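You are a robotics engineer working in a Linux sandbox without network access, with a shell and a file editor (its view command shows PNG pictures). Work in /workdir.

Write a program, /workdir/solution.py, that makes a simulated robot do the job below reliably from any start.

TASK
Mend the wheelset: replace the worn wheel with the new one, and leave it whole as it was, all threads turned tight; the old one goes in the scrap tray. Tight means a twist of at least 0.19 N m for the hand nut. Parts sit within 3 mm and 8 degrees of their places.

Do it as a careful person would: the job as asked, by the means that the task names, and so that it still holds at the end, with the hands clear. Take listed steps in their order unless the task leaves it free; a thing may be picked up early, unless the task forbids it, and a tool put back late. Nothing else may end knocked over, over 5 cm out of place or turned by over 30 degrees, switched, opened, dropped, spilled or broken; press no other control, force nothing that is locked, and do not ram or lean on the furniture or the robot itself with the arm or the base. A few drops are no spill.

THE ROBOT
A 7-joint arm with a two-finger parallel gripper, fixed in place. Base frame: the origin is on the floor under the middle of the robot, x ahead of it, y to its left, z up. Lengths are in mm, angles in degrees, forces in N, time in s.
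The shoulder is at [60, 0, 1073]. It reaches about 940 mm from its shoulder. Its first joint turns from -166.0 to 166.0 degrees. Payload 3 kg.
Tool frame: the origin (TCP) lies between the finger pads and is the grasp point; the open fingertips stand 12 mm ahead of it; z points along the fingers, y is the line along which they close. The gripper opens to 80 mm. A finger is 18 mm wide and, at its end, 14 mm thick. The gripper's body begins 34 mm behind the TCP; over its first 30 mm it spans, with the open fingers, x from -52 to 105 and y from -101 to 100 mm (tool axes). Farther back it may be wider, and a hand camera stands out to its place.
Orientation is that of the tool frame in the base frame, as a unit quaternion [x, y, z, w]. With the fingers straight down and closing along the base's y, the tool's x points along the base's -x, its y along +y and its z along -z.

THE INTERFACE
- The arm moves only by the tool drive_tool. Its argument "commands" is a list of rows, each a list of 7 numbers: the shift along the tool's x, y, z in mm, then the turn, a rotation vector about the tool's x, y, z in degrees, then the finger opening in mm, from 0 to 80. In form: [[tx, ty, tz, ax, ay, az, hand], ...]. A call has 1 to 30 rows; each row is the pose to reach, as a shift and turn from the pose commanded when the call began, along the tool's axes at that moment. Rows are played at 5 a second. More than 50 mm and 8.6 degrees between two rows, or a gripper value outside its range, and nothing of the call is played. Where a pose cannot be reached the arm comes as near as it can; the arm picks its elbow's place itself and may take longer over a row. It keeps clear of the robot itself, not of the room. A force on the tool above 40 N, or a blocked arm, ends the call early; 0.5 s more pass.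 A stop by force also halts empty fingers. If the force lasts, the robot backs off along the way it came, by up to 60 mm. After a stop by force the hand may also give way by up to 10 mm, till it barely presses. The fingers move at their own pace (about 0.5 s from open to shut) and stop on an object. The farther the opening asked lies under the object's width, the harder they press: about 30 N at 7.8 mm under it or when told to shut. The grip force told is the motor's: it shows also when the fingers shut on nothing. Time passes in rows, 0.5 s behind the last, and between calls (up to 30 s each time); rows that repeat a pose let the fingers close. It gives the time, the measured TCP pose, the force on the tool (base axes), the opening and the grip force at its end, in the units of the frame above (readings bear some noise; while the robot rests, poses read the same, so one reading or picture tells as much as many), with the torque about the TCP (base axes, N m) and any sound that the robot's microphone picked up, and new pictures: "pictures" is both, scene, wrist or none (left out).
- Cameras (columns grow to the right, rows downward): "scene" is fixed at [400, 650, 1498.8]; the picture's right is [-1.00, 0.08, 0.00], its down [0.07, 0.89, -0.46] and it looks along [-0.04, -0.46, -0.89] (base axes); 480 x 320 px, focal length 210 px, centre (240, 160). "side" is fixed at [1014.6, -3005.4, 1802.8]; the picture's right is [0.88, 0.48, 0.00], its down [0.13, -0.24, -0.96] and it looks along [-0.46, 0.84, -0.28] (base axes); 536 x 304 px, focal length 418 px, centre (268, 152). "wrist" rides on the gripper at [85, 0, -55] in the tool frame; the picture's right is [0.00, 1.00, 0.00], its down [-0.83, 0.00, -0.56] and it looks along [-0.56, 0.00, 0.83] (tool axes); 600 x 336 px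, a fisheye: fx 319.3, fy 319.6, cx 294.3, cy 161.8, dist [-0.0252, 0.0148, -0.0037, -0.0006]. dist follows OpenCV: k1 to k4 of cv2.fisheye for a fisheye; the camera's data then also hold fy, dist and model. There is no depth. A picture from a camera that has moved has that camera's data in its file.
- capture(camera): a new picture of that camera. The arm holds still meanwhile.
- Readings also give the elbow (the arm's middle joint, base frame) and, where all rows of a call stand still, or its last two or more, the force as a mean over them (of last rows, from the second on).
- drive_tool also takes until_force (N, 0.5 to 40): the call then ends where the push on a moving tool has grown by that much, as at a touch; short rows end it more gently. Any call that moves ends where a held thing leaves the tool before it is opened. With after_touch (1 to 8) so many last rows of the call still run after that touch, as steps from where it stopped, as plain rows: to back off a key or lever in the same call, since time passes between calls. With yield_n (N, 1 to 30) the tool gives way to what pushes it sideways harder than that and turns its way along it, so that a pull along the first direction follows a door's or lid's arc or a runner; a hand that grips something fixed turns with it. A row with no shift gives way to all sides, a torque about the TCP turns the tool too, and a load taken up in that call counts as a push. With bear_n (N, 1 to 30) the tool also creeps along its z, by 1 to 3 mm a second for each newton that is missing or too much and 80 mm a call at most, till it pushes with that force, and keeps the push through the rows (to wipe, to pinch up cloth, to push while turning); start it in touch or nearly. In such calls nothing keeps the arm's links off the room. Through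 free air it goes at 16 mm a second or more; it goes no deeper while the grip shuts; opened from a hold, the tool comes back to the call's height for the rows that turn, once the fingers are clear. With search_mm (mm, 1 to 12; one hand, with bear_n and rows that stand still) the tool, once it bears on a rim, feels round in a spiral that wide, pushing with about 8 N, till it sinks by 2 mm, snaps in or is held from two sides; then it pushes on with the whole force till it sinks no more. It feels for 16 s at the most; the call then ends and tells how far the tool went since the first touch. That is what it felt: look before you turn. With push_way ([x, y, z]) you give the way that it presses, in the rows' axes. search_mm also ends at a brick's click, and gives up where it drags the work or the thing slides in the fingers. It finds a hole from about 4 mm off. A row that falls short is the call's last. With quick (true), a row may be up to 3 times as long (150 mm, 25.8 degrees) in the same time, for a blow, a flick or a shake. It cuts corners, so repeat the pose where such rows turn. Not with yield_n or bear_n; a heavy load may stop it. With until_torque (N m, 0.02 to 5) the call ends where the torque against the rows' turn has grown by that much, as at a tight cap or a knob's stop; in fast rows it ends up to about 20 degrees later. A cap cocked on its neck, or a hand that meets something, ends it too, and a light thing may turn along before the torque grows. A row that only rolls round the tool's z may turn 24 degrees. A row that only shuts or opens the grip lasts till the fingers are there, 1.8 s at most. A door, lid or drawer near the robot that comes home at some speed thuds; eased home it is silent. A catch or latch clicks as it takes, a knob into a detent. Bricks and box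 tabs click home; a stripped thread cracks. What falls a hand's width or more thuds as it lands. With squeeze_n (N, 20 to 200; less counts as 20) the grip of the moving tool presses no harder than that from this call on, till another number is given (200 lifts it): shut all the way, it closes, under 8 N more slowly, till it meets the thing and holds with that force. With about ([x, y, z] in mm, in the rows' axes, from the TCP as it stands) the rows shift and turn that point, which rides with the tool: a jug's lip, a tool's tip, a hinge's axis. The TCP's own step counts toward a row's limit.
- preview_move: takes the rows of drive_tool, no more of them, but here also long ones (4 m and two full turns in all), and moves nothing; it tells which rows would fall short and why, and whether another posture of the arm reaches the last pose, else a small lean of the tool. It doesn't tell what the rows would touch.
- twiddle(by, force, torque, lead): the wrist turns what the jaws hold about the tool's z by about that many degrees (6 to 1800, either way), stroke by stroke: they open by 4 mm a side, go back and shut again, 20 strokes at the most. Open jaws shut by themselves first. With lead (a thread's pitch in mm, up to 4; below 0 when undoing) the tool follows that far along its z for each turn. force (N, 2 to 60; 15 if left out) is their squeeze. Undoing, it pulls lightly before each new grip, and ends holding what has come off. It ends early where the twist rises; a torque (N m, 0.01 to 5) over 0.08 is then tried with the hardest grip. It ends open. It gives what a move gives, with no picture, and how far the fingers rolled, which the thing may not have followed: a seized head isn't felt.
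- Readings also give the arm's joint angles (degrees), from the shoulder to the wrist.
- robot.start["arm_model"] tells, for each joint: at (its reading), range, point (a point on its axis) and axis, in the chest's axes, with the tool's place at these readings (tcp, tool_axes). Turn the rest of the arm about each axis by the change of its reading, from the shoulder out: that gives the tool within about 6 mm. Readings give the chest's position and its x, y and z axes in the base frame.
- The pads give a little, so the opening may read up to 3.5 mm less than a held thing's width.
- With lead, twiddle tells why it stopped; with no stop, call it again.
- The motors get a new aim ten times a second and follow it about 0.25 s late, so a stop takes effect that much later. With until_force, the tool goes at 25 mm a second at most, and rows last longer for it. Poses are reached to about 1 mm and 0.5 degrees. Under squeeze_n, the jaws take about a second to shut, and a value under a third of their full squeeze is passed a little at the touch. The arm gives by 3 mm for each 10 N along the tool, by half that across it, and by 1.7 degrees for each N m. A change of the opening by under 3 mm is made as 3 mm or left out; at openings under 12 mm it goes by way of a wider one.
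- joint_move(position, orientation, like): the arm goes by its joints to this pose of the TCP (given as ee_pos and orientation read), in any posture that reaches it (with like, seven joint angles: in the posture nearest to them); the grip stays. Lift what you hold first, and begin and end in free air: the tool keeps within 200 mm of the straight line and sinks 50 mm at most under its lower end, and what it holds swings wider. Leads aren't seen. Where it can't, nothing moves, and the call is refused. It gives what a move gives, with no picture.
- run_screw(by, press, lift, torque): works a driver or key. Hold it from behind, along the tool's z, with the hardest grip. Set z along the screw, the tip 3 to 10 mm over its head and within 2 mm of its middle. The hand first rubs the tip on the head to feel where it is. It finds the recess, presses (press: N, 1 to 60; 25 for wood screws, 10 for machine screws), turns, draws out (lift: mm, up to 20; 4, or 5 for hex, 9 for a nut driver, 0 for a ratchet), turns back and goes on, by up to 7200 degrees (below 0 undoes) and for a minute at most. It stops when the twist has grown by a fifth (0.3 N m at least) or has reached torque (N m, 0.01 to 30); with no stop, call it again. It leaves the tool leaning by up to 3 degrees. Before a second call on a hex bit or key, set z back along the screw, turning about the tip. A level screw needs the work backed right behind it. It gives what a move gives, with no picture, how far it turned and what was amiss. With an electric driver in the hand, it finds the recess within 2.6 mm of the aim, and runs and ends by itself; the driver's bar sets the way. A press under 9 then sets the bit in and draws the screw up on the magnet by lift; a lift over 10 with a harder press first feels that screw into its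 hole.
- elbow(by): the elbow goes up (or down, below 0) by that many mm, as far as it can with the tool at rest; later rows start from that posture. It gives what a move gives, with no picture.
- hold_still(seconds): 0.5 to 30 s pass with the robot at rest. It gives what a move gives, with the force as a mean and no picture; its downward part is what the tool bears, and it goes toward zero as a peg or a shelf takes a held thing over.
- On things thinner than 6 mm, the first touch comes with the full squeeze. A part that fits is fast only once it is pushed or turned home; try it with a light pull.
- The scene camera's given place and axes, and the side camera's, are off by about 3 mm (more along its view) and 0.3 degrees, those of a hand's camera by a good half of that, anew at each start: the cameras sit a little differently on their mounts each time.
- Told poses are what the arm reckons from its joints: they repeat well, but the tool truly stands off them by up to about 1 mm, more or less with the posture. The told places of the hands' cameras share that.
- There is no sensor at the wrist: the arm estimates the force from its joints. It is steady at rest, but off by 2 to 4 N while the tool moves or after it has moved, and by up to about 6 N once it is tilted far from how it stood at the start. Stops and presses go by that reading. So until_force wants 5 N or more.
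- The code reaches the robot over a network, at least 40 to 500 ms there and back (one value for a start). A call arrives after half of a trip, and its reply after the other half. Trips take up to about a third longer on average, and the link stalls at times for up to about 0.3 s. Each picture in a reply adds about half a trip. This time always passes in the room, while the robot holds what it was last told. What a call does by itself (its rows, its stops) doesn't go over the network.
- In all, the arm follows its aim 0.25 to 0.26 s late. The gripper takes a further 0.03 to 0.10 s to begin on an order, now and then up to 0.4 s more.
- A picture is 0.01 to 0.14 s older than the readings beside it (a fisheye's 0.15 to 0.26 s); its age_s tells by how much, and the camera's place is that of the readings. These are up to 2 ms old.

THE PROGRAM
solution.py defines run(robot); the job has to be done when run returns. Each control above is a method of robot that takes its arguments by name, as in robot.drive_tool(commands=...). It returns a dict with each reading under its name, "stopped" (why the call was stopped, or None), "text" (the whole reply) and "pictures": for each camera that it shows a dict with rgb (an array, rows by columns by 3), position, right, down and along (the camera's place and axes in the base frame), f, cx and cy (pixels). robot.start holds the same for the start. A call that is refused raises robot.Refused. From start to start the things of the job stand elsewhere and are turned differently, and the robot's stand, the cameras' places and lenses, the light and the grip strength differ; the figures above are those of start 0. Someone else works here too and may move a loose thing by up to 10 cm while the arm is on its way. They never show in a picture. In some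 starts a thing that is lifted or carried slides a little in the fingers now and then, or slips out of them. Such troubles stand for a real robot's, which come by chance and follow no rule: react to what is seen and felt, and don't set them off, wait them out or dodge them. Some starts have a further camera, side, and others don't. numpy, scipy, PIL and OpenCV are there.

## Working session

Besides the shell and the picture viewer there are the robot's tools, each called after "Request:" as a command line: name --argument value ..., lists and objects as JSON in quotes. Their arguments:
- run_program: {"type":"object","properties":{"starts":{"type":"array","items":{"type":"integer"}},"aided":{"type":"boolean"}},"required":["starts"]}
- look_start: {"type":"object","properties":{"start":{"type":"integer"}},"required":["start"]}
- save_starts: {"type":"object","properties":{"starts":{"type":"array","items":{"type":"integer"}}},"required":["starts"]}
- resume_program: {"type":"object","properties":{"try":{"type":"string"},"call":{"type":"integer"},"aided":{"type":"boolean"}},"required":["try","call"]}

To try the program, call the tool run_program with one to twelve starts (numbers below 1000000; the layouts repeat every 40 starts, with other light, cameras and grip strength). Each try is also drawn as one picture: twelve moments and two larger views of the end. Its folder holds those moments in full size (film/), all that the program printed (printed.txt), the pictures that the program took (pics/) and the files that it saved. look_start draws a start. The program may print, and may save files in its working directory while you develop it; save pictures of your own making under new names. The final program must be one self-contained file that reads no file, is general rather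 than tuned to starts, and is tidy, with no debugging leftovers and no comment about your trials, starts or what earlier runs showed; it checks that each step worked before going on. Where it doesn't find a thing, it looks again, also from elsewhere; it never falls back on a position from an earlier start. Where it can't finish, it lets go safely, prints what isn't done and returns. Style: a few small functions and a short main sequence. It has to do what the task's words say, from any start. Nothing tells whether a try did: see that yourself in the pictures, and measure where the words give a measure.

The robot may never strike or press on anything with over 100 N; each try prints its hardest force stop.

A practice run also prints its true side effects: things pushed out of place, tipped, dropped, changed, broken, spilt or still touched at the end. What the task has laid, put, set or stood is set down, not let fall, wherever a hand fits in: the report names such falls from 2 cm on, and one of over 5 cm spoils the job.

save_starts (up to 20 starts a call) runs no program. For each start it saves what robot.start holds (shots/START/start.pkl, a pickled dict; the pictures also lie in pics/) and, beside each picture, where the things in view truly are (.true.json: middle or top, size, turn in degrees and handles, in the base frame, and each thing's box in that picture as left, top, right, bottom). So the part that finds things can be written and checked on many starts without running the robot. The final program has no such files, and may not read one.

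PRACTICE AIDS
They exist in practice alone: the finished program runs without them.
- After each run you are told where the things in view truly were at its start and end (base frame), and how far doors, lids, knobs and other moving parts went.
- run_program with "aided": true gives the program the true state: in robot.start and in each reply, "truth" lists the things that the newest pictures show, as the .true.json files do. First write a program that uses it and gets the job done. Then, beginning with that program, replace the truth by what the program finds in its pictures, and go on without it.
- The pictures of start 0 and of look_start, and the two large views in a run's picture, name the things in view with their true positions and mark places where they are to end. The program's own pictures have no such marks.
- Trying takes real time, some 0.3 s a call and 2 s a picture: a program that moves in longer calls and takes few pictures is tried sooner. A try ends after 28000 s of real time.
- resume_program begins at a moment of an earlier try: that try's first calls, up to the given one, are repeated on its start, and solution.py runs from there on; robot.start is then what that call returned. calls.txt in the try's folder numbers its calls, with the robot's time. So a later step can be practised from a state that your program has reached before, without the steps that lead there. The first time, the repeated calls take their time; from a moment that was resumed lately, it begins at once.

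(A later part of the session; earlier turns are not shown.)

```bash
cd /workdir && wc -l main.py && sed -n 1,520p main.py
```

```text
1013 main.py
"""Mends the wheel set: nut, flange and worn wheel come off, new wheel, flange and nut go on.

Lengths are in mm and angles in degrees. Poses are 4 x 4 matrices in the base frame. A part's
origin is the middle of its underside, and a wheel's x axis points at its keyway.
"""
from copy import copy
from dataclasses import dataclass

import cv2
import numpy as np
from numpy.linalg import inv, norm
from scipy.optimize import least_squares
from scipy.spatial.transform import Rotation

# ---------------------------------------------------------------- the robot and the parts

SHOULDER = np.array([60.0, 0.0, 1073.0])
WRIST_REACH, WRIST_BACK, WRIST_ASIDE = 712, 207, 88
SWING = (-110, 200)  # headings of the hand that the last joint allows, from straight outward
FINGERTIP = 12
HAND_BOXES = np.array([[[-52, -102, -105], [52, 102, -34]],
                       [[0, -30, -110], [108, 30, -32]],
                       [[-55, -55, -260], [90, 55, -105]]])

BENCH_GUESS = 740  # only aims the first look; the height is then felt
TRAVEL = 195  # height of the TCP over the bench at which a held part clears the spindle
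OUTLOOK = 265  # and the one from which the bench is looked over
STUD_TOP = 145
PITCH, THREAD, STROKE = 1.75, 11, 270
STROKE_START = 180  # swing at which a tightening stroke begins
SNUG, TIGHT = 0.35, 0.42  # N m; these leave room for the error of the torque reading
TRAY_SIDE, TRAY_RIM, TRAY_FLOOR = 130, 19, 4


@dataclass(frozen=True)
class Colour:
    contrast: tuple = None  # RGB weights that are higher inside an edge; None takes any edge
    hue: tuple = None
    saturation: tuple = (0, 1)


RED = Colour((1, -1, 0), (-14, 11), (0.38, 1))
BROWN = Colour((1, 0, -1), (8, 35), (0.3, 1))
YELLOW = Colour((0.5, 0.5, -1), (34, 66), (0.42, 1))
BLUE = Colour((-1, 0, 1), (195, 250), (0.25, 1))
STEEL = Colour(saturation=(0, 0.27))
ANY = Colour()


@dataclass(frozen=True)
class Part:
    name: str
    solids: tuple  # cylinders: radius, bottom, top
    edges: tuple  # circles: radius, height, colour inside; the first two are seen from above
    face: tuple  # a ring on top: radius, height, colour
    width: float  # between the fingers
    grip: float  # height of the fingertips
    seat: float  # height over the bench when it is on the spindle
    keyed: bool = False


def wheel(name, colour, seat, keyed):
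    return Part(name, ((50, 0, 15.8), (22.7, 15.8, 27.3)),
                ((44.8, 15.8, colour), (10.75, 27.3, ANY)), (37, 15.8, colour),
                45.5, 16.5, seat, keyed)


NUT = Part("hand nut", ((21.5, 8.7, 23.6),), ((21.8, 23.6, RED), (6.3, 24, ANY), (21.8, 8.7, RED)),
           (14, 24, RED), 43, 5, 126)
FLANGE = Part("clamp flange", ((26.6, 0, 11.3),),
              ((26.5, 11.6, STEEL), (11.5, 12, STEEL), (26.9, 0.5, STEEL)), (19, 12, STEEL),
              53.5, 0.8, 113.3)
WORN = wheel("worn wheel", BROWN, 85.8, False)
NEW = wheel("new wheel", YELLOW, 85.8, True)
LOWER = wheel("polishing wheel", BLUE, 57.8, True)


class Setback(Exception):
    """A step did not work out."""


# ---------------------------------------------------------------- geometry

def frame(origin=(0, 0, 0), turn=(0, 0, 0)):
    pose = np.eye(4)
    pose[:3, :3] = Rotation.from_rotvec(turn, degrees=True).as_matrix()
    pose[:3, 3] = origin
    return pose


def apply(pose, points):
    return np.asarray(points) @ pose[:3, :3].T + pose[:3, 3]


def raised(pose, by):
    return frame((0, 0, by)) @ pose


def at_height(pose, z):
    return raised(pose, z - pose[2, 3])


def turn_of(pose):
    return Rotation.from_matrix(pose[:3, :3]).as_rotvec(degrees=True)


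def tilt_of(pose):
    return np.degrees(np.arccos(min(abs(pose[2, 2]), 1)))


def bearing(vector):
    return np.degrees(np.arctan2(vector[1], vector[0]))


def spokes(angles):
    angles = np.radians(angles)
    return np.stack([np.cos(angles), np.sin(angles), 0 * angles], -1)


def circle(count):
    return spokes(np.arange(count) * 360 / count)


def grid(centre, half, cell):
    steps = np.arange(-half, half + cell / 2, cell)
    x, y = np.meshgrid(steps, steps)
    return np.stack([x, y, 0 * x], -1) + centre


def hand_pose(point, swing=0, lean=0):
    """Fingers down at a point, swung from the outward heading and leant about the jaws' line."""
    return frame(point, (0, 0, bearing(point - SHOULDER) + swing)) @ frame(turn=(0, 180 - lean, 0))


def swing_of(tool):
    return (bearing(tool[:3, 1]) - 90 - bearing(tool[:3, 3] - SHOULDER) + 135) % 360 - 135


def wrist_of(tool):
    back, axis = apply(tool, (0, 0, -WRIST_BACK)), tool[:3, 2]
    inward = SHOULDER - back - axis * ((SHOULDER - back) @ axis)
    return back + WRIST_ASIDE * inward / norm(inward)


def clearance(tool, points):
    """Least distance from the hand's body, camera and wrist to the points."""
    local = apply(inv(tool), points)[:, None]
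    outside = np.maximum(HAND_BOXES[:, 0] - local, local - HAND_BOXES[:, 1]).clip(0)
    return min(norm(outside, axis=-1).min(), norm(points - wrist_of(tool), axis=1).min() - 75)


def hidden(points, eye, solids):
    """Which points are hidden from the eye by upright cylinders around the origin."""
    ray = eye - points
    nearest = -(points * ray)[..., :2].sum(-1) / ((ray ** 2)[..., :2].sum(-1) + 1e-9)
    result = np.zeros(points.shape[:-1], bool)
    for radius, bottom, top in solids:
        enter, leave = ((z - points[..., 2]) / ray[..., 2] for z in (bottom, top))
        along = np.clip(nearest, np.maximum(enter, 0.005), leave)[..., None]
        result |= (leave > 0.005) & (norm((points + along * ray)[..., :2], axis=-1) < radius)
    return result


# ---------------------------------------------------------------- seeing

def camera_pose(picture):
    pose = frame(picture["position"])
    pose[:3, :3] = np.transpose([picture[axis] for axis in ("right", "down", "along")])
    return pose


class View:
    """A picture with its camera; the hand's camera also knows what the hand hides."""

    def __init__(self, picture, arm=None):
        self.picture, self.arm = picture, copy(arm)
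        self.rgb = cv2.GaussianBlur(np.float32(picture["rgb"]), (0, 0), 0.8)
        camera = arm.tool @ arm.camera if arm else camera_pose(picture)
        self.eye, self.axes = camera[:3, 3], camera[:3, :3]

    def project(self, points):
        camera, local = self.picture, (points - self.eye) @ self.axes
        if "dist" in camera:
            aside = norm(local[..., :2], axis=-1) + 1e-9
            angle = np.arctan2(aside, local[..., 2])
            scale = angle * np.polyval([*camera["dist"][::-1], 1], angle ** 2) / aside
        else:
            scale = 1 / np.maximum(local[..., 2], 1)
        focal = camera["f"], camera.get("fy", camera["f"])
        return local[..., :2] * scale[..., None] * focal + (camera["cx"], camera["cy"])

    def shows(self, points):
        arm, pixels = self.arm, self.project(points)
        shown = ((pixels > 3) & (pixels < np.array(self.rgb.shape[1::-1]) - 4)).all(-1)
        if arm:
            eye, local = arm.camera[:3, 3], apply(inv(arm.tool), points)
            passing = eye + (local - eye) * eye[0] / np.maximum(eye[0] - local[..., :1], 1e-3)
            beside = abs(passing[..., 1]) - arm.reading["gripper_width"] / 2
            shown &= (passing[..., 2] > 22) | (beside < -3) | (beside > 55)
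        return shown

    def shows_bench(self, points):
        arm, shown = self.arm, self.shows(points)
        if arm and arm.held:
            to_part = inv(arm.tool @ arm.hold)
            shown &= ~hidden(apply(to_part, points), apply(to_part, self.eye),
                             np.add(arm.held.solids, (3, -3, 3)))
        return shown

    def sample(self, pixels):
        return cv2.remap(self.rgb, np.float32(pixels), None, cv2.INTER_CUBIC).clip(0, 255)

    def colours(self, points):
        return self.sample(self.project(points))


def painted(rgb, colour):
    hue, saturation, value = cv2.split(cv2.cvtColor(rgb / 255, cv2.COLOR_RGB2HSV))
    first, last = colour.hue or (0, 360)
    return (((hue - first) % 360 <= last - first) & (value > 0.1)
            & (colour.saturation[0] <= saturation) & (saturation <= colour.saturation[1]))


def mean_around(field, offsets, cell, weights=1):
    """For each cell of a grid, the weighted mean of the field at the offsets from it."""
    cells = np.rint(offsets[:, :2] / cell).astype(int)
    half = abs(cells).max()
    kernel = np.zeros((2 * half + 1,) * 2, np.float32)
    np.add.at(kernel, (cells[:, 1] + half, cells[:, 0] + half), weights / len(cells))
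    return cv2.filter2D(np.float32(field), -1, kernel, borderType=cv2.BORDER_CONSTANT)


def paint_votes(view, places, cell, radius, height, colour):
    """For each place, the share of a ring around it that has the colour."""
    ring = np.vstack([circle(60) * radius * share for share in (0.85, 1, 1.15)])
    return mean_around(painted(view.colours(places + (0, 0, height)), colour), ring, cell)


def edge_votes(view, places, cell, outline, normals, colour):
    """For each place, how well the picture's edges follow an outline around it."""
    rgb = view.colours(places)
    level = np.float32(30 * painted(rgb, colour)) if colour.hue else rgb.max(-1)
    down, right = np.gradient(cv2.GaussianBlur(level, (0, 0), 0.8))
    slope, normals = -(right + 1j * down), normals[:, 0] + 1j * normals[:, 1]
    slope *= view.shows_bench(places) / np.hypot(abs(slope), 2)
    if colour.contrast is None:
        slope, normals = slope ** 2, normals ** 2
    return (mean_around(slope.real, outline, cell, normals.real)
            + mean_around(slope.imag, outline, cell, normals.imag))


def peaks(votes, places, least, count=3):
    votes, found = votes.copy(), []
    while len(found) < count and votes.max() > least:
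        found.append(places.reshape(-1, 3)[votes.argmax()])
        votes[norm(places - found[-1], axis=-1) < 60] = least
    return found


def spot_spindles(views):
    """Likely feet of the spindle: a red nut over a brown wheel over a blue plate."""
    places = grid((SHOULDER[0], 0, BENCH_GUESS), 900, 3)
    votes = 0
    for view in views:
        nut, worn = (paint_votes(view, places + (0, 0, part.seat), 3, *part.face)
                     for part in (NUT, WORN))
        votes = votes + nut * worn * (0.2 + paint_votes(view, places, 3, 60, 8, BLUE))
    return peaks(votes * (norm((places - SHOULDER)[..., :2], axis=-1) < 850), places, 0.02)


def spot_part(view, part, centre, within):
    """Likely places of a part that lies level with the centre."""
    places, cell = grid(centre, within + 55, 1.5), 1.5
    votes = sum(edge_votes(view, places + (0, 0, height), cell, radius * circle(90), circle(90),
                           colour) for radius, height, colour in part.edges[:2]) / 2
    votes *= paint_votes(view, places, cell, *part.face)
    return peaks(votes * (norm(places - centre, axis=-1) < within), places, 0.25)


def spot_tray(view, centre, within):
    """The middle of the tray's underside, found by its rim, or None."""
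    places, cell = grid(centre, within + 95, 2.5), 2.5
    normals = np.repeat(circle(4), 24, axis=0)
    along = np.tile(np.linspace(-0.42, 0.42, 24), 4)[:, None] * np.cross((0, 0, 1), normals)
    outline = TRAY_SIDE * (normals / 2 + along)
    turns = [frame(turn=(0, 0, angle)) for angle in range(0, 90, 3)]
    votes = np.max([edge_votes(view, places + (0, 0, TRAY_RIM), cell, apply(turn, outline),
                               apply(turn, normals), YELLOW) for turn in turns], axis=0)
    return next(iter(peaks(votes, places, 0.3 if view.arm.held else 0.5)), None)


def find_edges(view, points, normals, colours, window):
    """The strongest edge within a window across each outline point: pixel, direction, found."""
    pixels = view.project(points[0])
    across = (view.project(points[1]) - pixels)[:, ::-1] * (1, -1)
    across *= np.sign(((view.project(points[0] + normals) - pixels) * across).sum(1))[:, None]
    across /= norm(across, axis=1)[:, None] + 1e-9
    steps = np.arange(-window, window + 0.1, 0.25)
    profile = view.sample(pixels[:, None] + steps[:, None] * across[:, None])
    slope = 4 * np.gradient(cv2.blur(profile, (5, 1), borderType=cv2.BORDER_REPLICATE), axis=1)
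    strength = np.array([-row @ colour.contrast if colour.contrast else norm(row, axis=1) / 1.7
                         for row, colour in zip(slope, colours)])
    best = steps[strength.argmax(1)]
    found = (strength.max(1) > 2) & (abs(best) < window - 0.8)
    return pixels + best[:, None] * across, across, found


def fit_edges(view, part, guess, slack, solids):
    """Fits the part's circles to the picture: pose, and the share of them that was seen."""
    normals = np.tile(circle(72), (len(part.edges), 1))
    radii, heights, colours = (np.repeat(column, 72) for column in zip(*part.edges))
    points = normals * radii[:, None] + np.outer(heights, (0, 0, 1))
    seen = view.shows(apply(guess, points)) & ~hidden(points, apply(inv(guess), view.eye), solids)
    circles = np.flatnonzero(seen) // 72
    if min(sum(circles == 0), sum(circles == 1)) < 12:
        return guess, 0
    points, normals, colours = points[seen], normals[seen], colours[seen]
    pairs = np.array([points, points + 0.1 * np.cross((0, 0, 1), normals)])
    scale = view.picture["f"] / norm(view.eye - guess[:3, 3])
    pivot = frame((0, 0, part.grip + 5))

    def pose(change):
        return guess @ pivot @ frame(change[:3], (*change[3:], 0)) @ inv(pivot)

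    def misses(change):
        return ((view.project(apply(pose(change), points)) - pixels) * across).sum(1)

    def errors(change):
        return np.append(0.3 * np.arcsinh(2 * misses(change)[found]), change / slack)

    change = np.zeros(5)
    for window in (4.5, 3, 1.8, 1):
        pixels, across, found = find_edges(view, apply(pose(change), pairs),
                                           normals @ guess[:3, :3].T, colours,
                                           max(window * scale, 2) + 1)
        change = least_squares(errors, change, max_nfev=15).x
    met = found & (abs(misses(change)) < max(0.55 * scale, 0.8))
    return pose(change), np.sqrt(met[circles == 0].mean() * met[circles == 1].mean())


def with_keyway(view, part, pose, solids):
    """The wheel's pose turned so that x points at the dark notch in its hub, or None."""
    angles = np.arange(360)
    rings = np.array([radius * spokes(angles) + (0, 0, 27.3) for radius in (11.8, 12.2, 12.6)])
    seen = ~hidden(rings[0], apply(inv(pose), view.eye), solids)
    rgb = view.colours(apply(pose, rings)).mean(0)
    level = rgb.max(-1) + rgb @ part.face[2].contrast
    dark = np.where(seen, 1 - level / (np.median(level[seen]) + 1), 0).clip(0)
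    near = np.arange(-24, 25)
    windows = dark[(angles[:, None] + near) % 360]
    contrast = windows[:, abs(near) < 12].mean(1) - windows[:, abs(near) > 19].mean(1)
    if contrast.max() < 0.12:
        return None
    notch = windows[contrast.argmax()]
    weights = (notch / notch.max()).clip(0.3, 0.7) - 0.3
    return pose @ frame(turn=(0, 0, contrast.argmax() + near @ weights / weights.sum()))


def measure(view, part, guesses, slack=(5, 5, 1.5, 0.5, 0.5), mounted=False):
    """The part's pose from the guess that fits best, or None. Slack is what a guess is off by."""
    solids = part.solids + ((10.5, 0, STUD_TOP - part.seat),) * mounted
    best, best_share = None, 0.5
    for guess in guesses:
        pose, share = fit_edges(view, part, guess, np.array(slack), solids)
        radius, height, colour = part.face
        face = view.colours(apply(pose, [radius * circle(36) + (0, 0, height)]))
        if share > best_share and painted(face, colour).mean() > 0.3:
            best, best_share = pose, share
        if best_share > 0.8:
            break
    return with_keyway(view, part, best, solids) if part.keyed and best is not None else best


# ---------------------------------------------------------------- moving

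class Arm:
    """Moves the tool to poses, and notices when it is stopped or loses what it holds."""

    def __init__(self, robot):
        self.robot, self.reading = robot, robot.start
        self.opening = 80
        self.camera = inv(self.tool) @ camera_pose(robot.start["pictures"]["wrist"])
        self.held = None  # the part in the fingers
        self.hold = None  # its pose in the tool frame

    @property
    def tool(self):
        turn = Rotation.from_quat(self.reading["orientation"]).as_rotvec(degrees=True)
        return frame(self.reading["ee_pos"], turn)

    def play(self, rows, **options):
        """Plays rows of shift and turn; tells whether a limit that was asked for ended them."""
        commands = [[*map(float, row), float(self.opening)] for row in rows]
        self.reading = self.robot.drive_tool(commands=commands, **options)
        if self.held and self.reading["gripper_width"] < self.held.width - 8:
            part, self.held = self.held, None
            raise Setback(f"the {part.name} slipped out of the fingers")
        stopped = self.reading["stopped"]
        if stopped and not {"until_force", "until_torque"} & set(options):
            raise Setback(stopped)
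        return bool(stopped)

    def rest(self, rows=2, **options):
        self.play(np.zeros((rows, 6)), **options)

    def fingers(self, opening, squeeze=200):
        self.opening, self.held = min(opening, 80), None
        self.rest(1, squeeze_n=squeeze)

    def move(self, goal, speed=150, **options):
        """Goes straight to a pose, swinging the way that the last joint allows."""
        while True:
            start = self.tool
            shift = goal[:3, 3] - start[:3, 3]
            around = bearing(goal[:3, 3] - SHOULDER) - bearing(start[:3, 3] - SHOULDER)
            swing = swing_of(goal) - swing_of(start) + (around + 180) % 360 - 180
            spin = start[2, :3] * swing
            tip = turn_of(inv(start @ frame(turn=spin)) @ goal)
            count = 1 + int(max(5 * norm(shift) / speed, (abs(swing) + norm(tip)) / 8.2))
            shares = np.arange(1, count + 1)[:30] / count
            rows = [(*(shift @ start[:3, :3] * share),
                     *turn_of(frame(turn=spin * share) @ frame(turn=tip * share)))
                    for share in shares]
            stopped = self.play(rows, **options)
            if stopped or count <= 30:
                return stopped

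    def settle(self, goal, within=0.35):
        """Corrects what the arm falls short of a nearby pose."""
        for _ in range(4):
            self.rest(1)
            if norm((goal - self.tool)[:2, 3]) < within:
                break
            self.move(goal, 30)

    def rise(self, by, speed=25, **options):
        return self.move(raised(self.tool, by), speed, **options)

    def roll(self, by, advance=0, step=22, **options):
        """Turns about the tool's z: above 0 is clockwise, seen from above."""
        shares = np.linspace(0, 1, 2 + int(abs(by) / step))[1:]
        return self.play(np.outer(shares, (0, 0, advance, 0, 0, by)), **options)

    def look(self):
        self.rest(pictures="wrist")
        return View(self.reading["pictures"]["wrist"], self)


# ---------------------------------------------------------------- the work place

class Bench:
    """What is known of the work place, and how to get about in it."""

    CELL = 2.5

    def __init__(self, arm, foot):
        self.arm = arm
        self.foot = foot  # where the spindle's axis meets the bench
        self.mounted = {LOWER, WORN, FLANGE, NUT}
        self.last_seen = {}
        self.key = None  # bearing of the spindle's key
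        self.tray = foot
        self.places = grid(foot, 400, self.CELL)
        self.bare = np.zeros(self.places.shape[:2], bool)
        self.taken = self.bare.copy()

    def seat(self, part):
        return frame(self.foot + (0, 0, part.seat), (0, 0, self.key or 0))

    def on_spindle(self, pose):
        return norm(pose[:2, 3] - self.foot[:2]) < 12

    def solids(self):
        stack = [(radius, part.seat + bottom, part.seat + top)
                 for part in self.mounted for radius, bottom, top in part.solids]
        return [(10, 0, STUD_TOP), (50, 30, LOWER.seat), *stack]

    def travel(self, goal, height=TRAVEL):
        """Goes up, then across to over the goal."""
        arm, z = self.arm, self.foot[2] + height
        if arm.tool[2, 3] < self.foot[2] + TRAVEL - 5:
            arm.move(at_height(arm.tool, self.foot[2] + TRAVEL), 100)
        goal = at_height(goal, z)
        while norm(wrist_of(goal) - SHOULDER) > WRIST_REACH:
            goal[:3, 3] -= 3 * spokes(bearing(goal[:3, 3] - SHOULDER))
        arm.move(goal)

    def descend(self, goal):
        """Travels to over the goal and comes down to it, the last stretch by feel."""
        self.travel(goal)
        if self.arm.tool[2, 3] > goal[2, 3] + 45:
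            self.arm.move(raised(goal, 25), 100)
        if self.arm.move(goal, 25, until_force=10) or norm((goal - self.arm.tool)[:3, 3]) > 5:
            raise Setback("the hand did not get down to its place")

    def survey(self, point, swing=0):
        """Looks at a point from above, and notes where the bench is bare."""
        self.travel(hand_pose(point, swing) @ frame((0 if self.arm.held else 70, 0, 0)), OUTLOOK)
        view = self.arm.look()
        seen = (view.shows_bench(self.places)
                & (norm((self.places - view.eye)[..., :2], axis=-1) < 400)
                & ~hidden(self.places - self.foot, view.eye - self.foot, self.solids()))
        rgb = view.colours(self.places)
        level, grey = rgb.mean(-1), painted(rgb, STEEL)
        if (seen & grey).any():
            usual = np.percentile(level[seen & grey], 75)
            rough = cv2.morphologyEx(level, cv2.MORPH_GRADIENT, np.ones((3, 3))) > 0.1 * usual
            bare = grey & ~rough & (level > 0.55 * usual)
            self.bare[seen], self.taken[seen] = bare[seen], ~bare[seen]
        return view

    def outlooks(self, point):
        """Views of a point, then of more and more of the bench."""
        for swing in (0, 90, 180, -90):
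            yield self.survey(point, swing)
        for offset in 170 * circle(6):
            yield self.survey(self.foot + offset)

    def free_place(self, part):
        """A roomy bare place within easy reach, far enough from the spindle for the hand."""
```

```bash
cd /workdir && sed -n 520,1100p main.py
```

```text
        """A roomy bare place within easy reach, far enough from the spindle for the hand."""
        bare = cv2.medianBlur(np.uint8(self.bare), 3)
        room = cv2.distanceTransform(np.pad(bare, 1), cv2.DIST_L2, 5)[1:-1, 1:-1] * self.CELL
        room -= part.solids[0][0]
        away = norm(self.places - self.foot, axis=-1)
        reach = norm((self.places - SHOULDER)[..., :2], axis=-1)
        worth = np.minimum(room, 45) - 0.1 * abs(away - 160) - 0.02 * reach
        worth[(room < 10) | (away < 125) | (reach > 770) | (reach < 420)] = -np.inf
        return None if np.isinf(worth.max()) else self.places.reshape(-1, 3)[worth.argmax()]

    def note(self, part, point, there):
        """Notes that a part has come to lie at a point, or has been taken from it."""
        self.last_seen[part] = point
        if self.on_spindle(frame(point)):
            self.mounted = self.mounted | {part} if there else self.mounted - {part}
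        else:
            self.mounted = self.mounted - {part}
            covered = norm((self.places - point)[..., :2], axis=-1) < part.solids[0][0] + 5
            self.bare[covered], self.taken[covered] = not there, there

    def clutter(self, tool, xs, ys, z):
        """The share of a patch of the hand that is over something other than bare bench."""
        points = apply(tool, [(x, y, z) for x in xs for y in ys])
        cells = np.rint((points - self.places[0, 0]) / self.CELL).astype(int)
        cells = cells.clip(0, len(self.taken) - 1)
        return self.taken[cells[:, 1], cells[:, 0]].mean()

    def easiest(self, tools, extra=lambda tool: 0):
        """Of several tool poses, the one that is in reach, most upright and most in the clear."""
        stack = np.vstack([self.foot + radius * circle(24) + (0, 0, z)
                           for radius, bottom, top in self.solids()
                           for z in np.linspace(bottom, top, 2 + int((top - bottom) / 20))])
        corners = np.array([(x, y, box[1, 2]) for box in HAND_BOXES
                            for x in box[:, 0] for y in box[:, 1]])

        def cost(tool):
            swing = swing_of(tool)
            if (norm(wrist_of(tool) - SHOULDER) > WRIST_REACH or not SWING[0] <= swing <= SWING[1]
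                    or apply(tool, corners)[:, 2].min() < self.foot[2] + 30):
                return np.inf
            gap = clearance(tool, stack)
            if not self.on_spindle(tool) and gap < 3:
                return np.inf
            crowding = (self.clutter(tool, (-30, 0, 30), range(-110, 111, 20), -34)
                        + self.clutter(tool, (80, 95, 110), (-25, 0, 25), -34))
            return ((not self.on_spindle(tool)) * (max(25 - gap, 0) + 8 * crowding)
                    + 2 * tilt_of(tool) + 0.03 * abs(swing) + extra(tool))

        costs = [cost(tool) for tool in tools]
        if np.isinf(min(costs)):
            raise Setback("the hand has no room or reach there")
        return tools[np.argmin(costs)]


# ---------------------------------------------------------------- finding things

def sight_nut(arm):
    """The pose of the nut on its spindle, as first seen from above."""
    views = [View(picture) for name, picture in arm.robot.start["pictures"].items()
             if name != "side"]
    for direction in (None, 0, 45, 90, -45, -90):
        if direction is not None:
            arm.move(hand_pose(SHOULDER + 480 * spokes(direction) + (0, 0, 80)))
            views = [arm.look(), View(arm.robot.capture(camera="scene")["pictures"]["scene"])]
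        for foot in spot_spindles(views):
            arm.move(hand_pose(foot - 60 * spokes(bearing(foot - SHOULDER)) + (0, 0, 320)))
            view = arm.look()
            guesses = map(frame, spot_part(view, NUT, foot + (0, 0, NUT.seat), 60))
            nut = measure(view, NUT, guesses, (10, 10, 10, 0.1, 0.1))
            if nut is not None and any(norm((seen - nut[:3, 3])[:2]) < 25
                                       for seen in spot_spindles([view])):
                return nut
    raise Setback("the wheel set was not found")


def find_spindle(arm):
    """Finds the spindle's foot, and the error of the hand camera's mount along with it."""
    def nut_from(tool, nut):
        arm.move(tool, 80)
        view = arm.look()
        guesses = map(frame, [nut, *spot_part(view, NUT, nut, 20)])
        pose = measure(view, NUT, guesses, (10, 10, 10, 0.1, 0.1))
        if pose is None:
            raise Setback("the hand nut was not made out from close by")
        return pose[:3, 3]

    nut, top = sight_nut(arm)[:3, 3], NUT.face[1] + FINGERTIP
    for gap in (50, 8):
        nut = nut_from(hand_pose(nut + (0, 0, top + gap)), nut)
    arm.fingers(0)
    if not arm.move(hand_pose(nut + (0, 0, top - 10)), 8, until_force=6):
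        raise Setback("the hand nut was not felt where it was seen")
    felt = arm.tool[2, 3] - top
    arm.rise(8)
    arm.fingers(80)
    sightings, mounts = [], []
    for swing in (165, 75, -15, -105):
        grip = hand_pose(np.append(nut[:2], felt + NUT.grip + FINGERTIP + 3), swing)
        sightings.append(nut_from(grip, nut))
        mounts.append(np.hstack([np.eye(2), -arm.tool[:2, :2]]))
    sightings = np.array(sightings)
    solution = np.linalg.lstsq(np.vstack(mounts), sightings[:, :2].ravel(), rcond=None)[0]
    arm.camera[:3, 3] += np.append(solution[2:], sightings[:, 2].mean() - felt)
    return np.append(solution[:2], felt - NUT.seat)


def find_room(bench, part):
    """A place to put a part down, seen to be free just now."""
    inward = bearing(SHOULDER - bench.foot)
    for aside in (0, -50, 50, -100, 100):
        hope = bench.free_place(part)
        bench.survey(bench.foot + 170 * spokes(inward + aside) if hope is None else hope)
        place = bench.free_place(part)
        if place is not None and norm((place - bench.arm.tool[:3, 3])[:2]) < 150:
            return place
    raise Setback(f"there is no free place for the {part.name}")


def find_tray(bench):
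    """Finds the scrap tray, and gives the view that shows it."""
    for view in bench.outlooks(bench.tray):
        tray = spot_tray(view, bench.foot, 300)
        if tray is not None:
            bench.tray = tray
            return view
    raise Setback("the scrap tray was not found")


def find_key(bench):
    """Finds the key on the bare spindle, and measures its bearing from straight in front."""
    def key_from(swing):
        bench.arm.move(hand_pose(bench.foot + (0, 0, STUD_TOP + 25), swing))
        pose = measure(bench.arm.look(), LOWER, [bench.seat(LOWER)], mounted=True)
        return None if pose is None else bearing(pose[:3, 0])

    bench.travel(hand_pose(bench.foot))
    for swing in (0, 90, 180, -90):
        rough = key_from(swing)
        if rough is not None:
            facing = (rough - bearing(SHOULDER - bench.foot) + 135) % 360 - 135
            key = key_from(np.clip(facing, *SWING))
            if key is not None and spokes(key) @ spokes(rough) > 0.9:
                bench.key = key
                return
    raise Setback("the spindle's key was not found")


def see(bench, view, part, near, within):
    """The part's pose, on the spindle or on the bench near a point, or None."""
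    near = np.append(near[:2], bench.foot[2])
    if norm(near - bench.foot) < 30:
        guesses = [raised(bench.seat(part), up) for up in range(0, int(STUD_TOP - part.seat), 5)]
        pose = measure(view, part, guesses, (1, 1, 4, 0.7, 0.7), mounted=True)
        if pose is not None:
            return pose
    return measure(view, part, map(frame, spot_part(view, part, near, within)))


def locate(bench, part):
    """The part's pose, agreed on by two viewpoints so that a printed picture can't pass for it."""
    near = bench.last_seen.get(part, bench.foot)
    for count, view in enumerate(bench.outlooks(near)):
        first = see(bench, view, part, near, 240 if count < 4 else 340)
        if first is not None:
            bench.travel(hand_pose(first[:3, 3], swing_of(bench.arm.tool)))
            second = see(bench, bench.arm.look(), part, first[:3, 3], 15)
            if second is not None and norm((second - first)[:2, 3]) < 5:
                return second
    raise Setback(f"the {part.name} was not found")


def check_hold(arm):
    """Measures how the held part lies in the fingers now, and gives the view."""
    view, tool = arm.look(), arm.tool
    axis = arm.hold[:3, 2]
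    hold = frame(arm.hold[:3, 3] * (1, 0, 1), (0, np.degrees(np.arctan2(axis[0], axis[2])), 0))
    slides = [(0, 0, 0), (0, 0, 4), (4, 0, 0), (-4, 0, 0), (4, 0, 4), (-4, 0, 4), (0, 0, 8)]
    guesses = [tool @ frame(slide) @ hold for slide in slides]
    pose = measure(view, arm.held, guesses, (3, 0.3, 3, 0.2, 3))
    if pose is not None:
        arm.hold = inv(tool) @ pose
    return view


# ---------------------------------------------------------------- taking and putting down

def grip_pose(part, pose, swing, lean):
    """The tool pose that holds the part with the very ends of the fingers."""
    lowest = 9 * abs(np.sin(np.radians(lean))) + 3 * np.cos(np.radians(lean))
    point = apply(pose, (0, 0, part.grip + lowest))
    return hand_pose(point, swing, lean) @ frame((0, 0, 3 - FINGERTIP))


def fits_as_held(bench, part, hold):
    """Whether a part held like this can be brought onto the spindle."""
    tool = bench.seat(part) @ inv(hold)
    return tilt_of(tool) < 9 and (not part.keyed or SWING[0] <= swing_of(tool) <= SWING[1])


def plan_grip(bench, part, pose):
    def extra(tool):
        beside = part.width / 2 + np.array([12, 18, 24])
        return (20 * (not fits_as_held(bench, part, inv(tool) @ pose))
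                + 60 * bench.clutter(tool, (-10, 0, 10), (*beside, *-beside), FINGERTIP))

    if bench.on_spindle(pose):
        proud = pose[2, 3] - bench.seat(part)[2, 3]
        return grip_pose(part, raised(bench.seat(part), proud if proud > 5 else 0), 0, 0)
    return bench.easiest([grip_pose(part, pose, swing, lean) for lean in range(-33, 34, 3)
                          for swing in range(SWING[0] + 5, SWING[1], 5)], extra)


def approach(bench, part):
    """Brings the open hand over the part, until it is seen to lie still: its pose and the grip."""
    arm, pose = bench.arm, locate(bench, part)
    for _ in range(6):
        bench.note(part, pose[:3, 3], there=True)
        grip = plan_grip(bench, part, pose)
        bench.descend(raised(grip, 35))
        before, now = (see(bench, arm.look(), part, pose[:3, 3], 15) for _ in range(2))
        if before is not None and now is not None and norm((now - before)[:3, 3]) < 1:
            return now, grip if bench.on_spindle(now) else frame((now - pose)[:3, 3]) @ grip
        pose = locate(bench, part)
    raise Setback(f"the {part.name} does not stay where it was seen")


def take(bench, part):
    """Picks the part up from the bench, or takes it off the spindle."""
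    arm = bench.arm
    arm.fingers(80)
    pose, grip = approach(bench, part)
    arm.opening = part.width + 18
    arm.move(raised(grip, 28), 50)
    arm.move(raised(grip, 4), 25, until_force=7)
    now = see(bench, arm.look(), part, pose[:3, 3], 10)
    if now is None or norm((now - pose)[:3, 3]) > 3 or arm.tool[2, 3] > grip[2, 3] + 7:
        raise Setback(f"the fingers did not get around the {part.name}")
    arm.move(grip, 10, until_force=6)
    arm.fingers(0)
    if abs(arm.reading["gripper_width"] - part.width) > 4:
        raise Setback(f"the fingers missed the {part.name}")
    arm.held, arm.hold = part, inv(arm.tool) @ now
    if bench.on_spindle(pose):
        draw_off(bench)
    else:
        arm.rise(15)
    bench.note(part, now[:3, 3], there=False)
    bench.travel(arm.tool)
    check_hold(arm)


def draw_off(bench):
    arm = bench.arm
    if arm.held is NUT:
        unscrew(bench)
    for _ in range(4):
        if not arm.rise(bench.foot[2] + STUD_TOP + 5 - (arm.tool @ arm.hold)[2, 3], until_force=15):
            return
        wiggle(arm, -2, 1, 3)
    raise Setback(f"the {arm.held.name} sticks on the spindle")


def plan_put(bench, place, tilts=(0,)):
    """The tool pose that stands the held part at a place, tilted only if reach demands it."""
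    sideways = spokes(bearing(place - SHOULDER) - 90)
    radius = bench.arm.held.solids[0][0]
    return bench.easiest([raised(frame(place, sideways * tilt), radius * np.sin(np.radians(tilt)))
                          @ frame(turn=(0, 0, yaw)) @ inv(bench.arm.hold)
                          for tilt in tilts for yaw in range(0, 360, 5)],
                         lambda tool: 3 * tilt_of(tool @ bench.arm.hold))


def set_down(bench, place):
    """Lowers the held part onto the place, and lets go if it is felt to stand there."""
    arm, part = bench.arm, bench.arm.held
    pose = arm.tool @ arm.hold
    dip = part.solids[0][0] * np.sin(np.radians(tilt_of(pose)))
    goal = frame(place - pose[:3, 3] + (0, 0, dip)) @ arm.tool
    arm.move(at_height(goal, arm.tool[2, 3]), 50)
    if not arm.move(raised(goal, 8), 25, until_force=7):
        arm.move(raised(goal, -9), 10, until_force=7)
    stands = -dip - 5 < arm.tool[2, 3] - goal[2, 3] < 6
    if stands:
        arm.fingers(part.width + 18)
        bench.note(part, place, there=True)
    arm.rise(30, 60)
    return stands


def park(bench):
    """Puts the held part on a free place of the bench."""
    part = bench.arm.held
    for _ in range(3):
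        place = find_room(bench, part)
        bench.descend(raised(plan_put(bench, place), 35))
        check_hold(bench.arm)
        if set_down(bench, place):
            return
    raise Setback(f"the {part.name} did not come to stand on the bench")


def scrap(bench):
    """Lays the held wheel in the tray."""
    for _ in range(4):
        find_tray(bench)
        floor = bench.tray + (0, 0, TRAY_FLOOR)
        bench.descend(raised(plan_put(bench, floor, range(0, 21, 2)), 35))
        tray = spot_tray(check_hold(bench.arm), bench.tray, 110)
        if (tray is None or norm(tray - bench.tray) < 12) and set_down(bench, floor):
            return
    raise Setback("the worn wheel did not come to lie in the tray")


def is_scrapped(bench):
    view = find_tray(bench)
    return bool(spot_part(view, WORN, bench.tray + (0, 0, TRAY_FLOOR), 18))


# ---------------------------------------------------------------- on and off the spindle

def wiggle(arm, press, radius, twist):
    """Leans on the arm's springiness along the spindle while circling and twisting to and fro."""
    shares = np.linspace(0, 1, 28)
    shifts = radius * np.sqrt(shares)[:, None] * spokes(shares * 1080) - (0, 0, press)
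    turns = np.outer(twist * np.sin(shares * 2 * np.pi), (0, 0, 1))
    axes = arm.tool[:3, :3]
    arm.play([*np.hstack([shifts @ axes, turns @ axes]), (*(shifts[0] @ axes), 0, 0, 0)])


def slide_on(bench, swing=0, short=0):
    """Slides the held part down the spindle, to its seat or so much short of it."""
    arm, part = bench.arm, bench.arm.held

    def goal():
        seat = raised(bench.seat(part), short)
        if not part.keyed:
            seat = seat @ frame(turn=(0, 0, swing - swing_of(seat @ inv(arm.hold))))
        return seat @ inv(arm.hold)

    entry = STUD_TOP - part.seat - short
    for _ in range(3):
        if not fits_as_held(bench, part, arm.hold):
            raise Setback(f"the {part.name} needs another grip")
        bench.travel(goal())
        arm.move(raised(goal(), entry + 8), 50)
        check_hold(arm)
        arm.move(raised(goal(), entry + 3), 25)
        arm.settle(raised(goal(), entry + 3))
        for radius in (1.5, 2, 3, None):
            arm.move(raised(goal(), -5), 12, until_force=9)
            if arm.tool[2, 3] < goal()[2, 3] + 2.5:
                return
            if radius:
                wiggle(arm, 2.5, radius, 4 * radius * part.keyed)
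        draw_off(bench)
    raise Setback(f"the {part.name} does not go onto the spindle")


def check_seated(bench, part):
    bench.arm.fingers(80)
    bench.arm.rise(35, 60)
    bench.note(part, bench.foot, there=True)
    pose = see(bench, bench.arm.look(), part, bench.foot, 10)
    if pose is None or norm((pose - bench.seat(part))[:3, 3]) > 2.5 or tilt_of(pose) > 4:
        raise Setback(f"the {part.name} is not seated")


def mount(bench):
    part = bench.arm.held
    slide_on(bench)
    check_seated(bench, part)


def comes_up(arm):
    """Pulls lightly on the nut and tells whether it followed."""
    before = arm.tool[2, 3]
    arm.rise(5.5)
    followed = arm.tool[2, 3] - before > 2
    if not followed:
        arm.rise(-5.5)
    return followed


def regrip_nut(bench, swing, squeeze):
    arm = bench.arm
    goal = hand_pose(np.append(bench.foot[:2], arm.tool[2, 3]), swing)
    arm.fingers(NUT.width + 14)
    arm.roll(swing_of(arm.tool) - swing)
    arm.move(goal)
    arm.fingers(0, squeeze)


def unscrew(bench):
    """Undoes the gripped nut stroke by stroke until it lifts."""
    arm = bench.arm
    for _ in range(16):
        if comes_up(arm):
            arm.held = NUT
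            return
        regrip_nut(bench, STROKE_START - STROKE, 200)
        arm.roll(-STROKE, -PITCH * STROKE / 360)
    raise Setback("the hand nut does not come off")


def screw_stroke(arm):
    """Turns the gripped nut down by a stroke, and tells whether it met resistance."""
    arm.rise(-1.2)
    return arm.roll(STROKE, PITCH * STROKE / 360, 12, until_torque=SNUG)


def tighten(arm):
    """Twists on in small steps, and tells whether the nut stands the twist that is wanted."""
    arm.fingers(NUT.width + 14)
    idle = max(arm.reading["wrist_torque"][2], 0)
    arm.fingers(0)
    for _ in range(22):
        arm.roll(0.8)
        if arm.reading["wrist_torque"][2] - idle > TIGHT:
            return True
    return False


def screw_on(bench):
    """Starts the held nut on its thread and turns it tight; a light grip limits the twist."""
    arm = bench.arm
    slide_on(bench, STROKE_START, THREAD)
    seated = arm.tool[2, 3] - THREAD
    screw_stroke(arm)
    if comes_up(arm):
        raise Setback("the hand nut did not take its thread")
    for _ in range(16):
        regrip_nut(bench, STROKE_START, 22)
        if screw_stroke(arm) and arm.tool[2, 3] < seated + 6 and tighten(arm):
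            return check_seated(bench, NUT)
    raise Setback("the hand nut does not turn tight")


# ---------------------------------------------------------------- the job

def let_go(bench):
    """Frees the hand without letting anything fall, and lifts it clear."""
    arm = bench.arm
    for _ in range(3):
        try:
            if arm.held and bench.on_spindle(arm.tool):
                draw_off(bench)
            if arm.held:
                park(bench)
            arm.fingers(arm.reading["gripper_width"] + 15)
            return bench.travel(arm.tool)
        except Setback as setback:
            print("while letting go:", setback)


def transfer(bench, part, deliver):
    """Takes a part and delivers it, beginning anew after a setback."""
    for _ in range(7):
        try:
            if not bench.arm.held:
                take(bench, part)
            return deliver(bench)
        except Setback as setback:
            print("trying again:", setback)
            let_go(bench)
    raise Setback(f"gave up on the {part.name}")


def scrap_worn_wheel(bench):
    for _ in range(4):
        if is_scrapped(bench):
            return
        transfer(bench, WORN, scrap)
    raise Setback("the worn wheel is not seen in the tray")


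def run(robot):
    arm, bench = Arm(robot), None
    steps = [("take the hand nut off", lambda: transfer(bench, NUT, park)),
             ("take the flange off", lambda: transfer(bench, FLANGE, park)),
             ("scrap the worn wheel", lambda: scrap_worn_wheel(bench)),
             ("find the key", lambda: find_key(bench)),
             ("fit the new wheel", lambda: transfer(bench, NEW, mount)),
             ("fit the flange", lambda: transfer(bench, FLANGE, mount)),
             ("screw the hand nut tight", lambda: transfer(bench, NUT, screw_on))]
    try:
        bench = Bench(arm, find_spindle(arm))
        while steps:
            steps[0][1]()
            steps.pop(0)
        print("the wheel set is mended")
    except (Setback, robot.Refused) as reason:
        print(f"stopped: {reason}; not done:", ", ".join(name for name, _ in steps))
    if bench:
        let_go(bench)
```

```bash
cd /workdir && cat debug.py && ls runs/013_start33 && grep -n -E "PRINT|PLAN" runs/013_start33/log.txt | head -40
```

```text
# ======== practice wrapper
np.set_printoptions(suppress=True, precision=2, linewidth=200)
import time as _time
_S = {}
def _t(): return f"{_S['arm'].reading['clock']:6.1f}" if 'arm' in _S else ''
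def _d(p): return 'None' if p is None else f"{p[:3,3]} tilt {tilt_of(p):.1f} x {bearing(p[:3,0]):.1f}"
_play = Arm.play
def play(self, rows, **o):
    _S['arm'] = self
    try: return _play(self, rows, **o)
    finally:
        l = self.reading; _S['n'] = _S.get('n', 0) + 1
        known = ('clock','ee_pos','orientation','ft_force','mean force','wrist_torque','gripper_width','grip_force','joint','elbow','chest','picture')
        extra = [x[:110] for x in l['text'].split('\n') if not x.startswith(known)]
        _log.write(f"{_t()} #{_S['n']} rows {len(rows)} {o} p {l['ee_pos']} sw {swing_of(self.tool):.1f} tilt {tilt_of(self.tool):.1f} F {l['ft_force']} Tz {l['wrist_torque'][2]} w {l['gripper_width']} g {l['grip_force']} j {np.int32(l['joint angles'])} {extra or ''}\n"); _log.flush()
Arm.play = play
_log = open('log.txt', 'w')
_print = print
def print(*a):
    _print(_t(), *a); _print(_t(), 'PRINT', *a, file=_log, flush=True)
def note(*a): _print(_t(), *a, file=_log, flush=True)
_fit = fit_edges
def fit_edges(*a):
    r = _fit(*a); _S.setdefault('sh', []).append(round(float(r[1]), 2)); return r
_measure = measure
def measure(view, part, *a, **k):
    _S['sh'] = []
    p = _measure(view, part, *a, **k)
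    tr = [t for t in _S['arm'].reading.get('truth', []) if t['name'] == part.name]
    s = ''
    if tr:
        t = tr[0]; s = f"TRUE {t['centre']} tilt {t['tilt']} key {(t['yaw'] + 90) % 360 - 180}"
        if p is not None:
            s += f" ERR {apply(p, (0, 0, t['size'][2] / 2)) - t['centre']} {tilt_of(p) - t['tilt']:.1f}"
            if part.keyed: s += f" KEYERR {(bearing(p[:3,0]) - t['yaw'] + 270) % 360 - 180:.1f}"
    note('  MEASURE', part.name, 'held' if _S['arm'].held else '', _S['sh'], _d(p), s)
    return p
def _wrap(name):
    f = globals()[name]
    def g(*a, **k):
        note('>>', name, *[x.name for x in a if isinstance(x, Part)])
        r = f(*a, **k)
        if name == 'check_hold': note('  HOLD', a[0].hold[:3, 3], 'axis', np.degrees(a[0].hold[:2, 2]), 'yaw', round(bearing(a[0].hold[:3, 0]), 1))
        if name == 'find_spindle': note('  FOOT', r, 'shift', a[0].camera[:3,3])
        if name == 'find_key': note('  KEY', a[0].key)
        if name in ('spot_tray', 'tighten', 'set_down', 'find_room', 'is_scrapped', 'spot_spindles'): note('  ->', name, r)
        if name in ('plan_grip', 'plan_put'): note('  PLAN', r[:3, 3], 'swing', round(swing_of(r)), 'tilt', round(tilt_of(r), 1))
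        return r
    globals()[name] = g
for _n in 'find_spindle spot_spindles spot_tray find_key locate check_hold plan_grip plan_put take draw_off set_down park scrap is_scrapped wiggle slide_on check_seated unscrew tighten find_room screw_on let_go'.split(): _wrap(_n)

import pickle as _pk
_look = Arm.look
_views = []
def look(self):
    v = _look(self)
    _views.append(dict(clock=self.reading['clock'], ee_pos=self.reading['ee_pos'], orientation=self.reading['orientation'], gripper_width=self.reading['gripper_width'], camera=self.camera.copy(), held=self.held and self.held.name, hold=self.hold, truth=self.reading.get('truth'), position=v.picture['position']))
    _pk.dump(_views, open('views.pkl', 'wb')); note('  VIEW', len(_views) - 1)
    return v
Arm.look = look
calls.txt
film
film.png
log.txt
pics
printed.txt
solution.py
views.pkl
52:  42.2   PLAN [723.03 259.81 883.4 ] swing 0 tilt 0.0
142: 156.0   PLAN [612.6  374.87 758.54] swing -44 tilt 0.6
171: 178.0   PLAN [723.03 259.81 866.5 ] swing 0 tilt 0.0
203: 197.2   PLAN [700.48 427.44 752.39] swing -74 tilt 0.4
239: 224.2   PLAN [723.03 259.81 854.7 ] swing 0 tilt 0.0
272: 246.3   PLAN [780.23 104.97 773.04] swing 82 tilt 0.9
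290: 263.5   PLAN [792.77 104.76 773.6 ] swing 82 tilt 0.1
308: 279.9   PLAN [805.28 104.84 773.48] swing 82 tilt 0.3
326: 296.7   PLAN [765.26 102.32 773.48] swing 82 tilt 0.3
377: 336.6   PLAN [819.02 396.64 771.32] swing 175 tilt 24.0
381: 339.2 PRINT trying again: the hand did not get down to its place
397: 346.4   PLAN [818.94 396.92 771.11] swing 175 tilt 24.0
401: 349.2 PRINT trying again: the hand did not get down to its place
417: 356.3   PLAN [819.28 397.05 771.33] swing 175 tilt 24.0
421: 359.2 PRINT trying again: the hand did not get down to its place
437: 366.3   PLAN [819.42 396.64 771.49] swing 175 tilt 24.0
441: 369.2 PRINT trying again: the hand did not get down to its place
457: 376.4   PLAN [818.71 397.11 771.4 ] swing 175 tilt 24.0
461: 379.3 PRINT trying again: the hand did not get down to its place
477: 386.2   PLAN [819.43 397.09 771.34] swing 175 tilt 24.0
481: 389.3 PRINT trying again: the hand did not get down to its place
498: 398.3   PLAN [819.37 397.29 771.57] swing 170 tilt 24.0
502: 401.5 PRINT trying again: the hand did not get down to its place
506: 403.1 PRINT stopped: gave up on the new wheel; not done: fit the new wheel, fit the flange, screw the hand nut tight
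```

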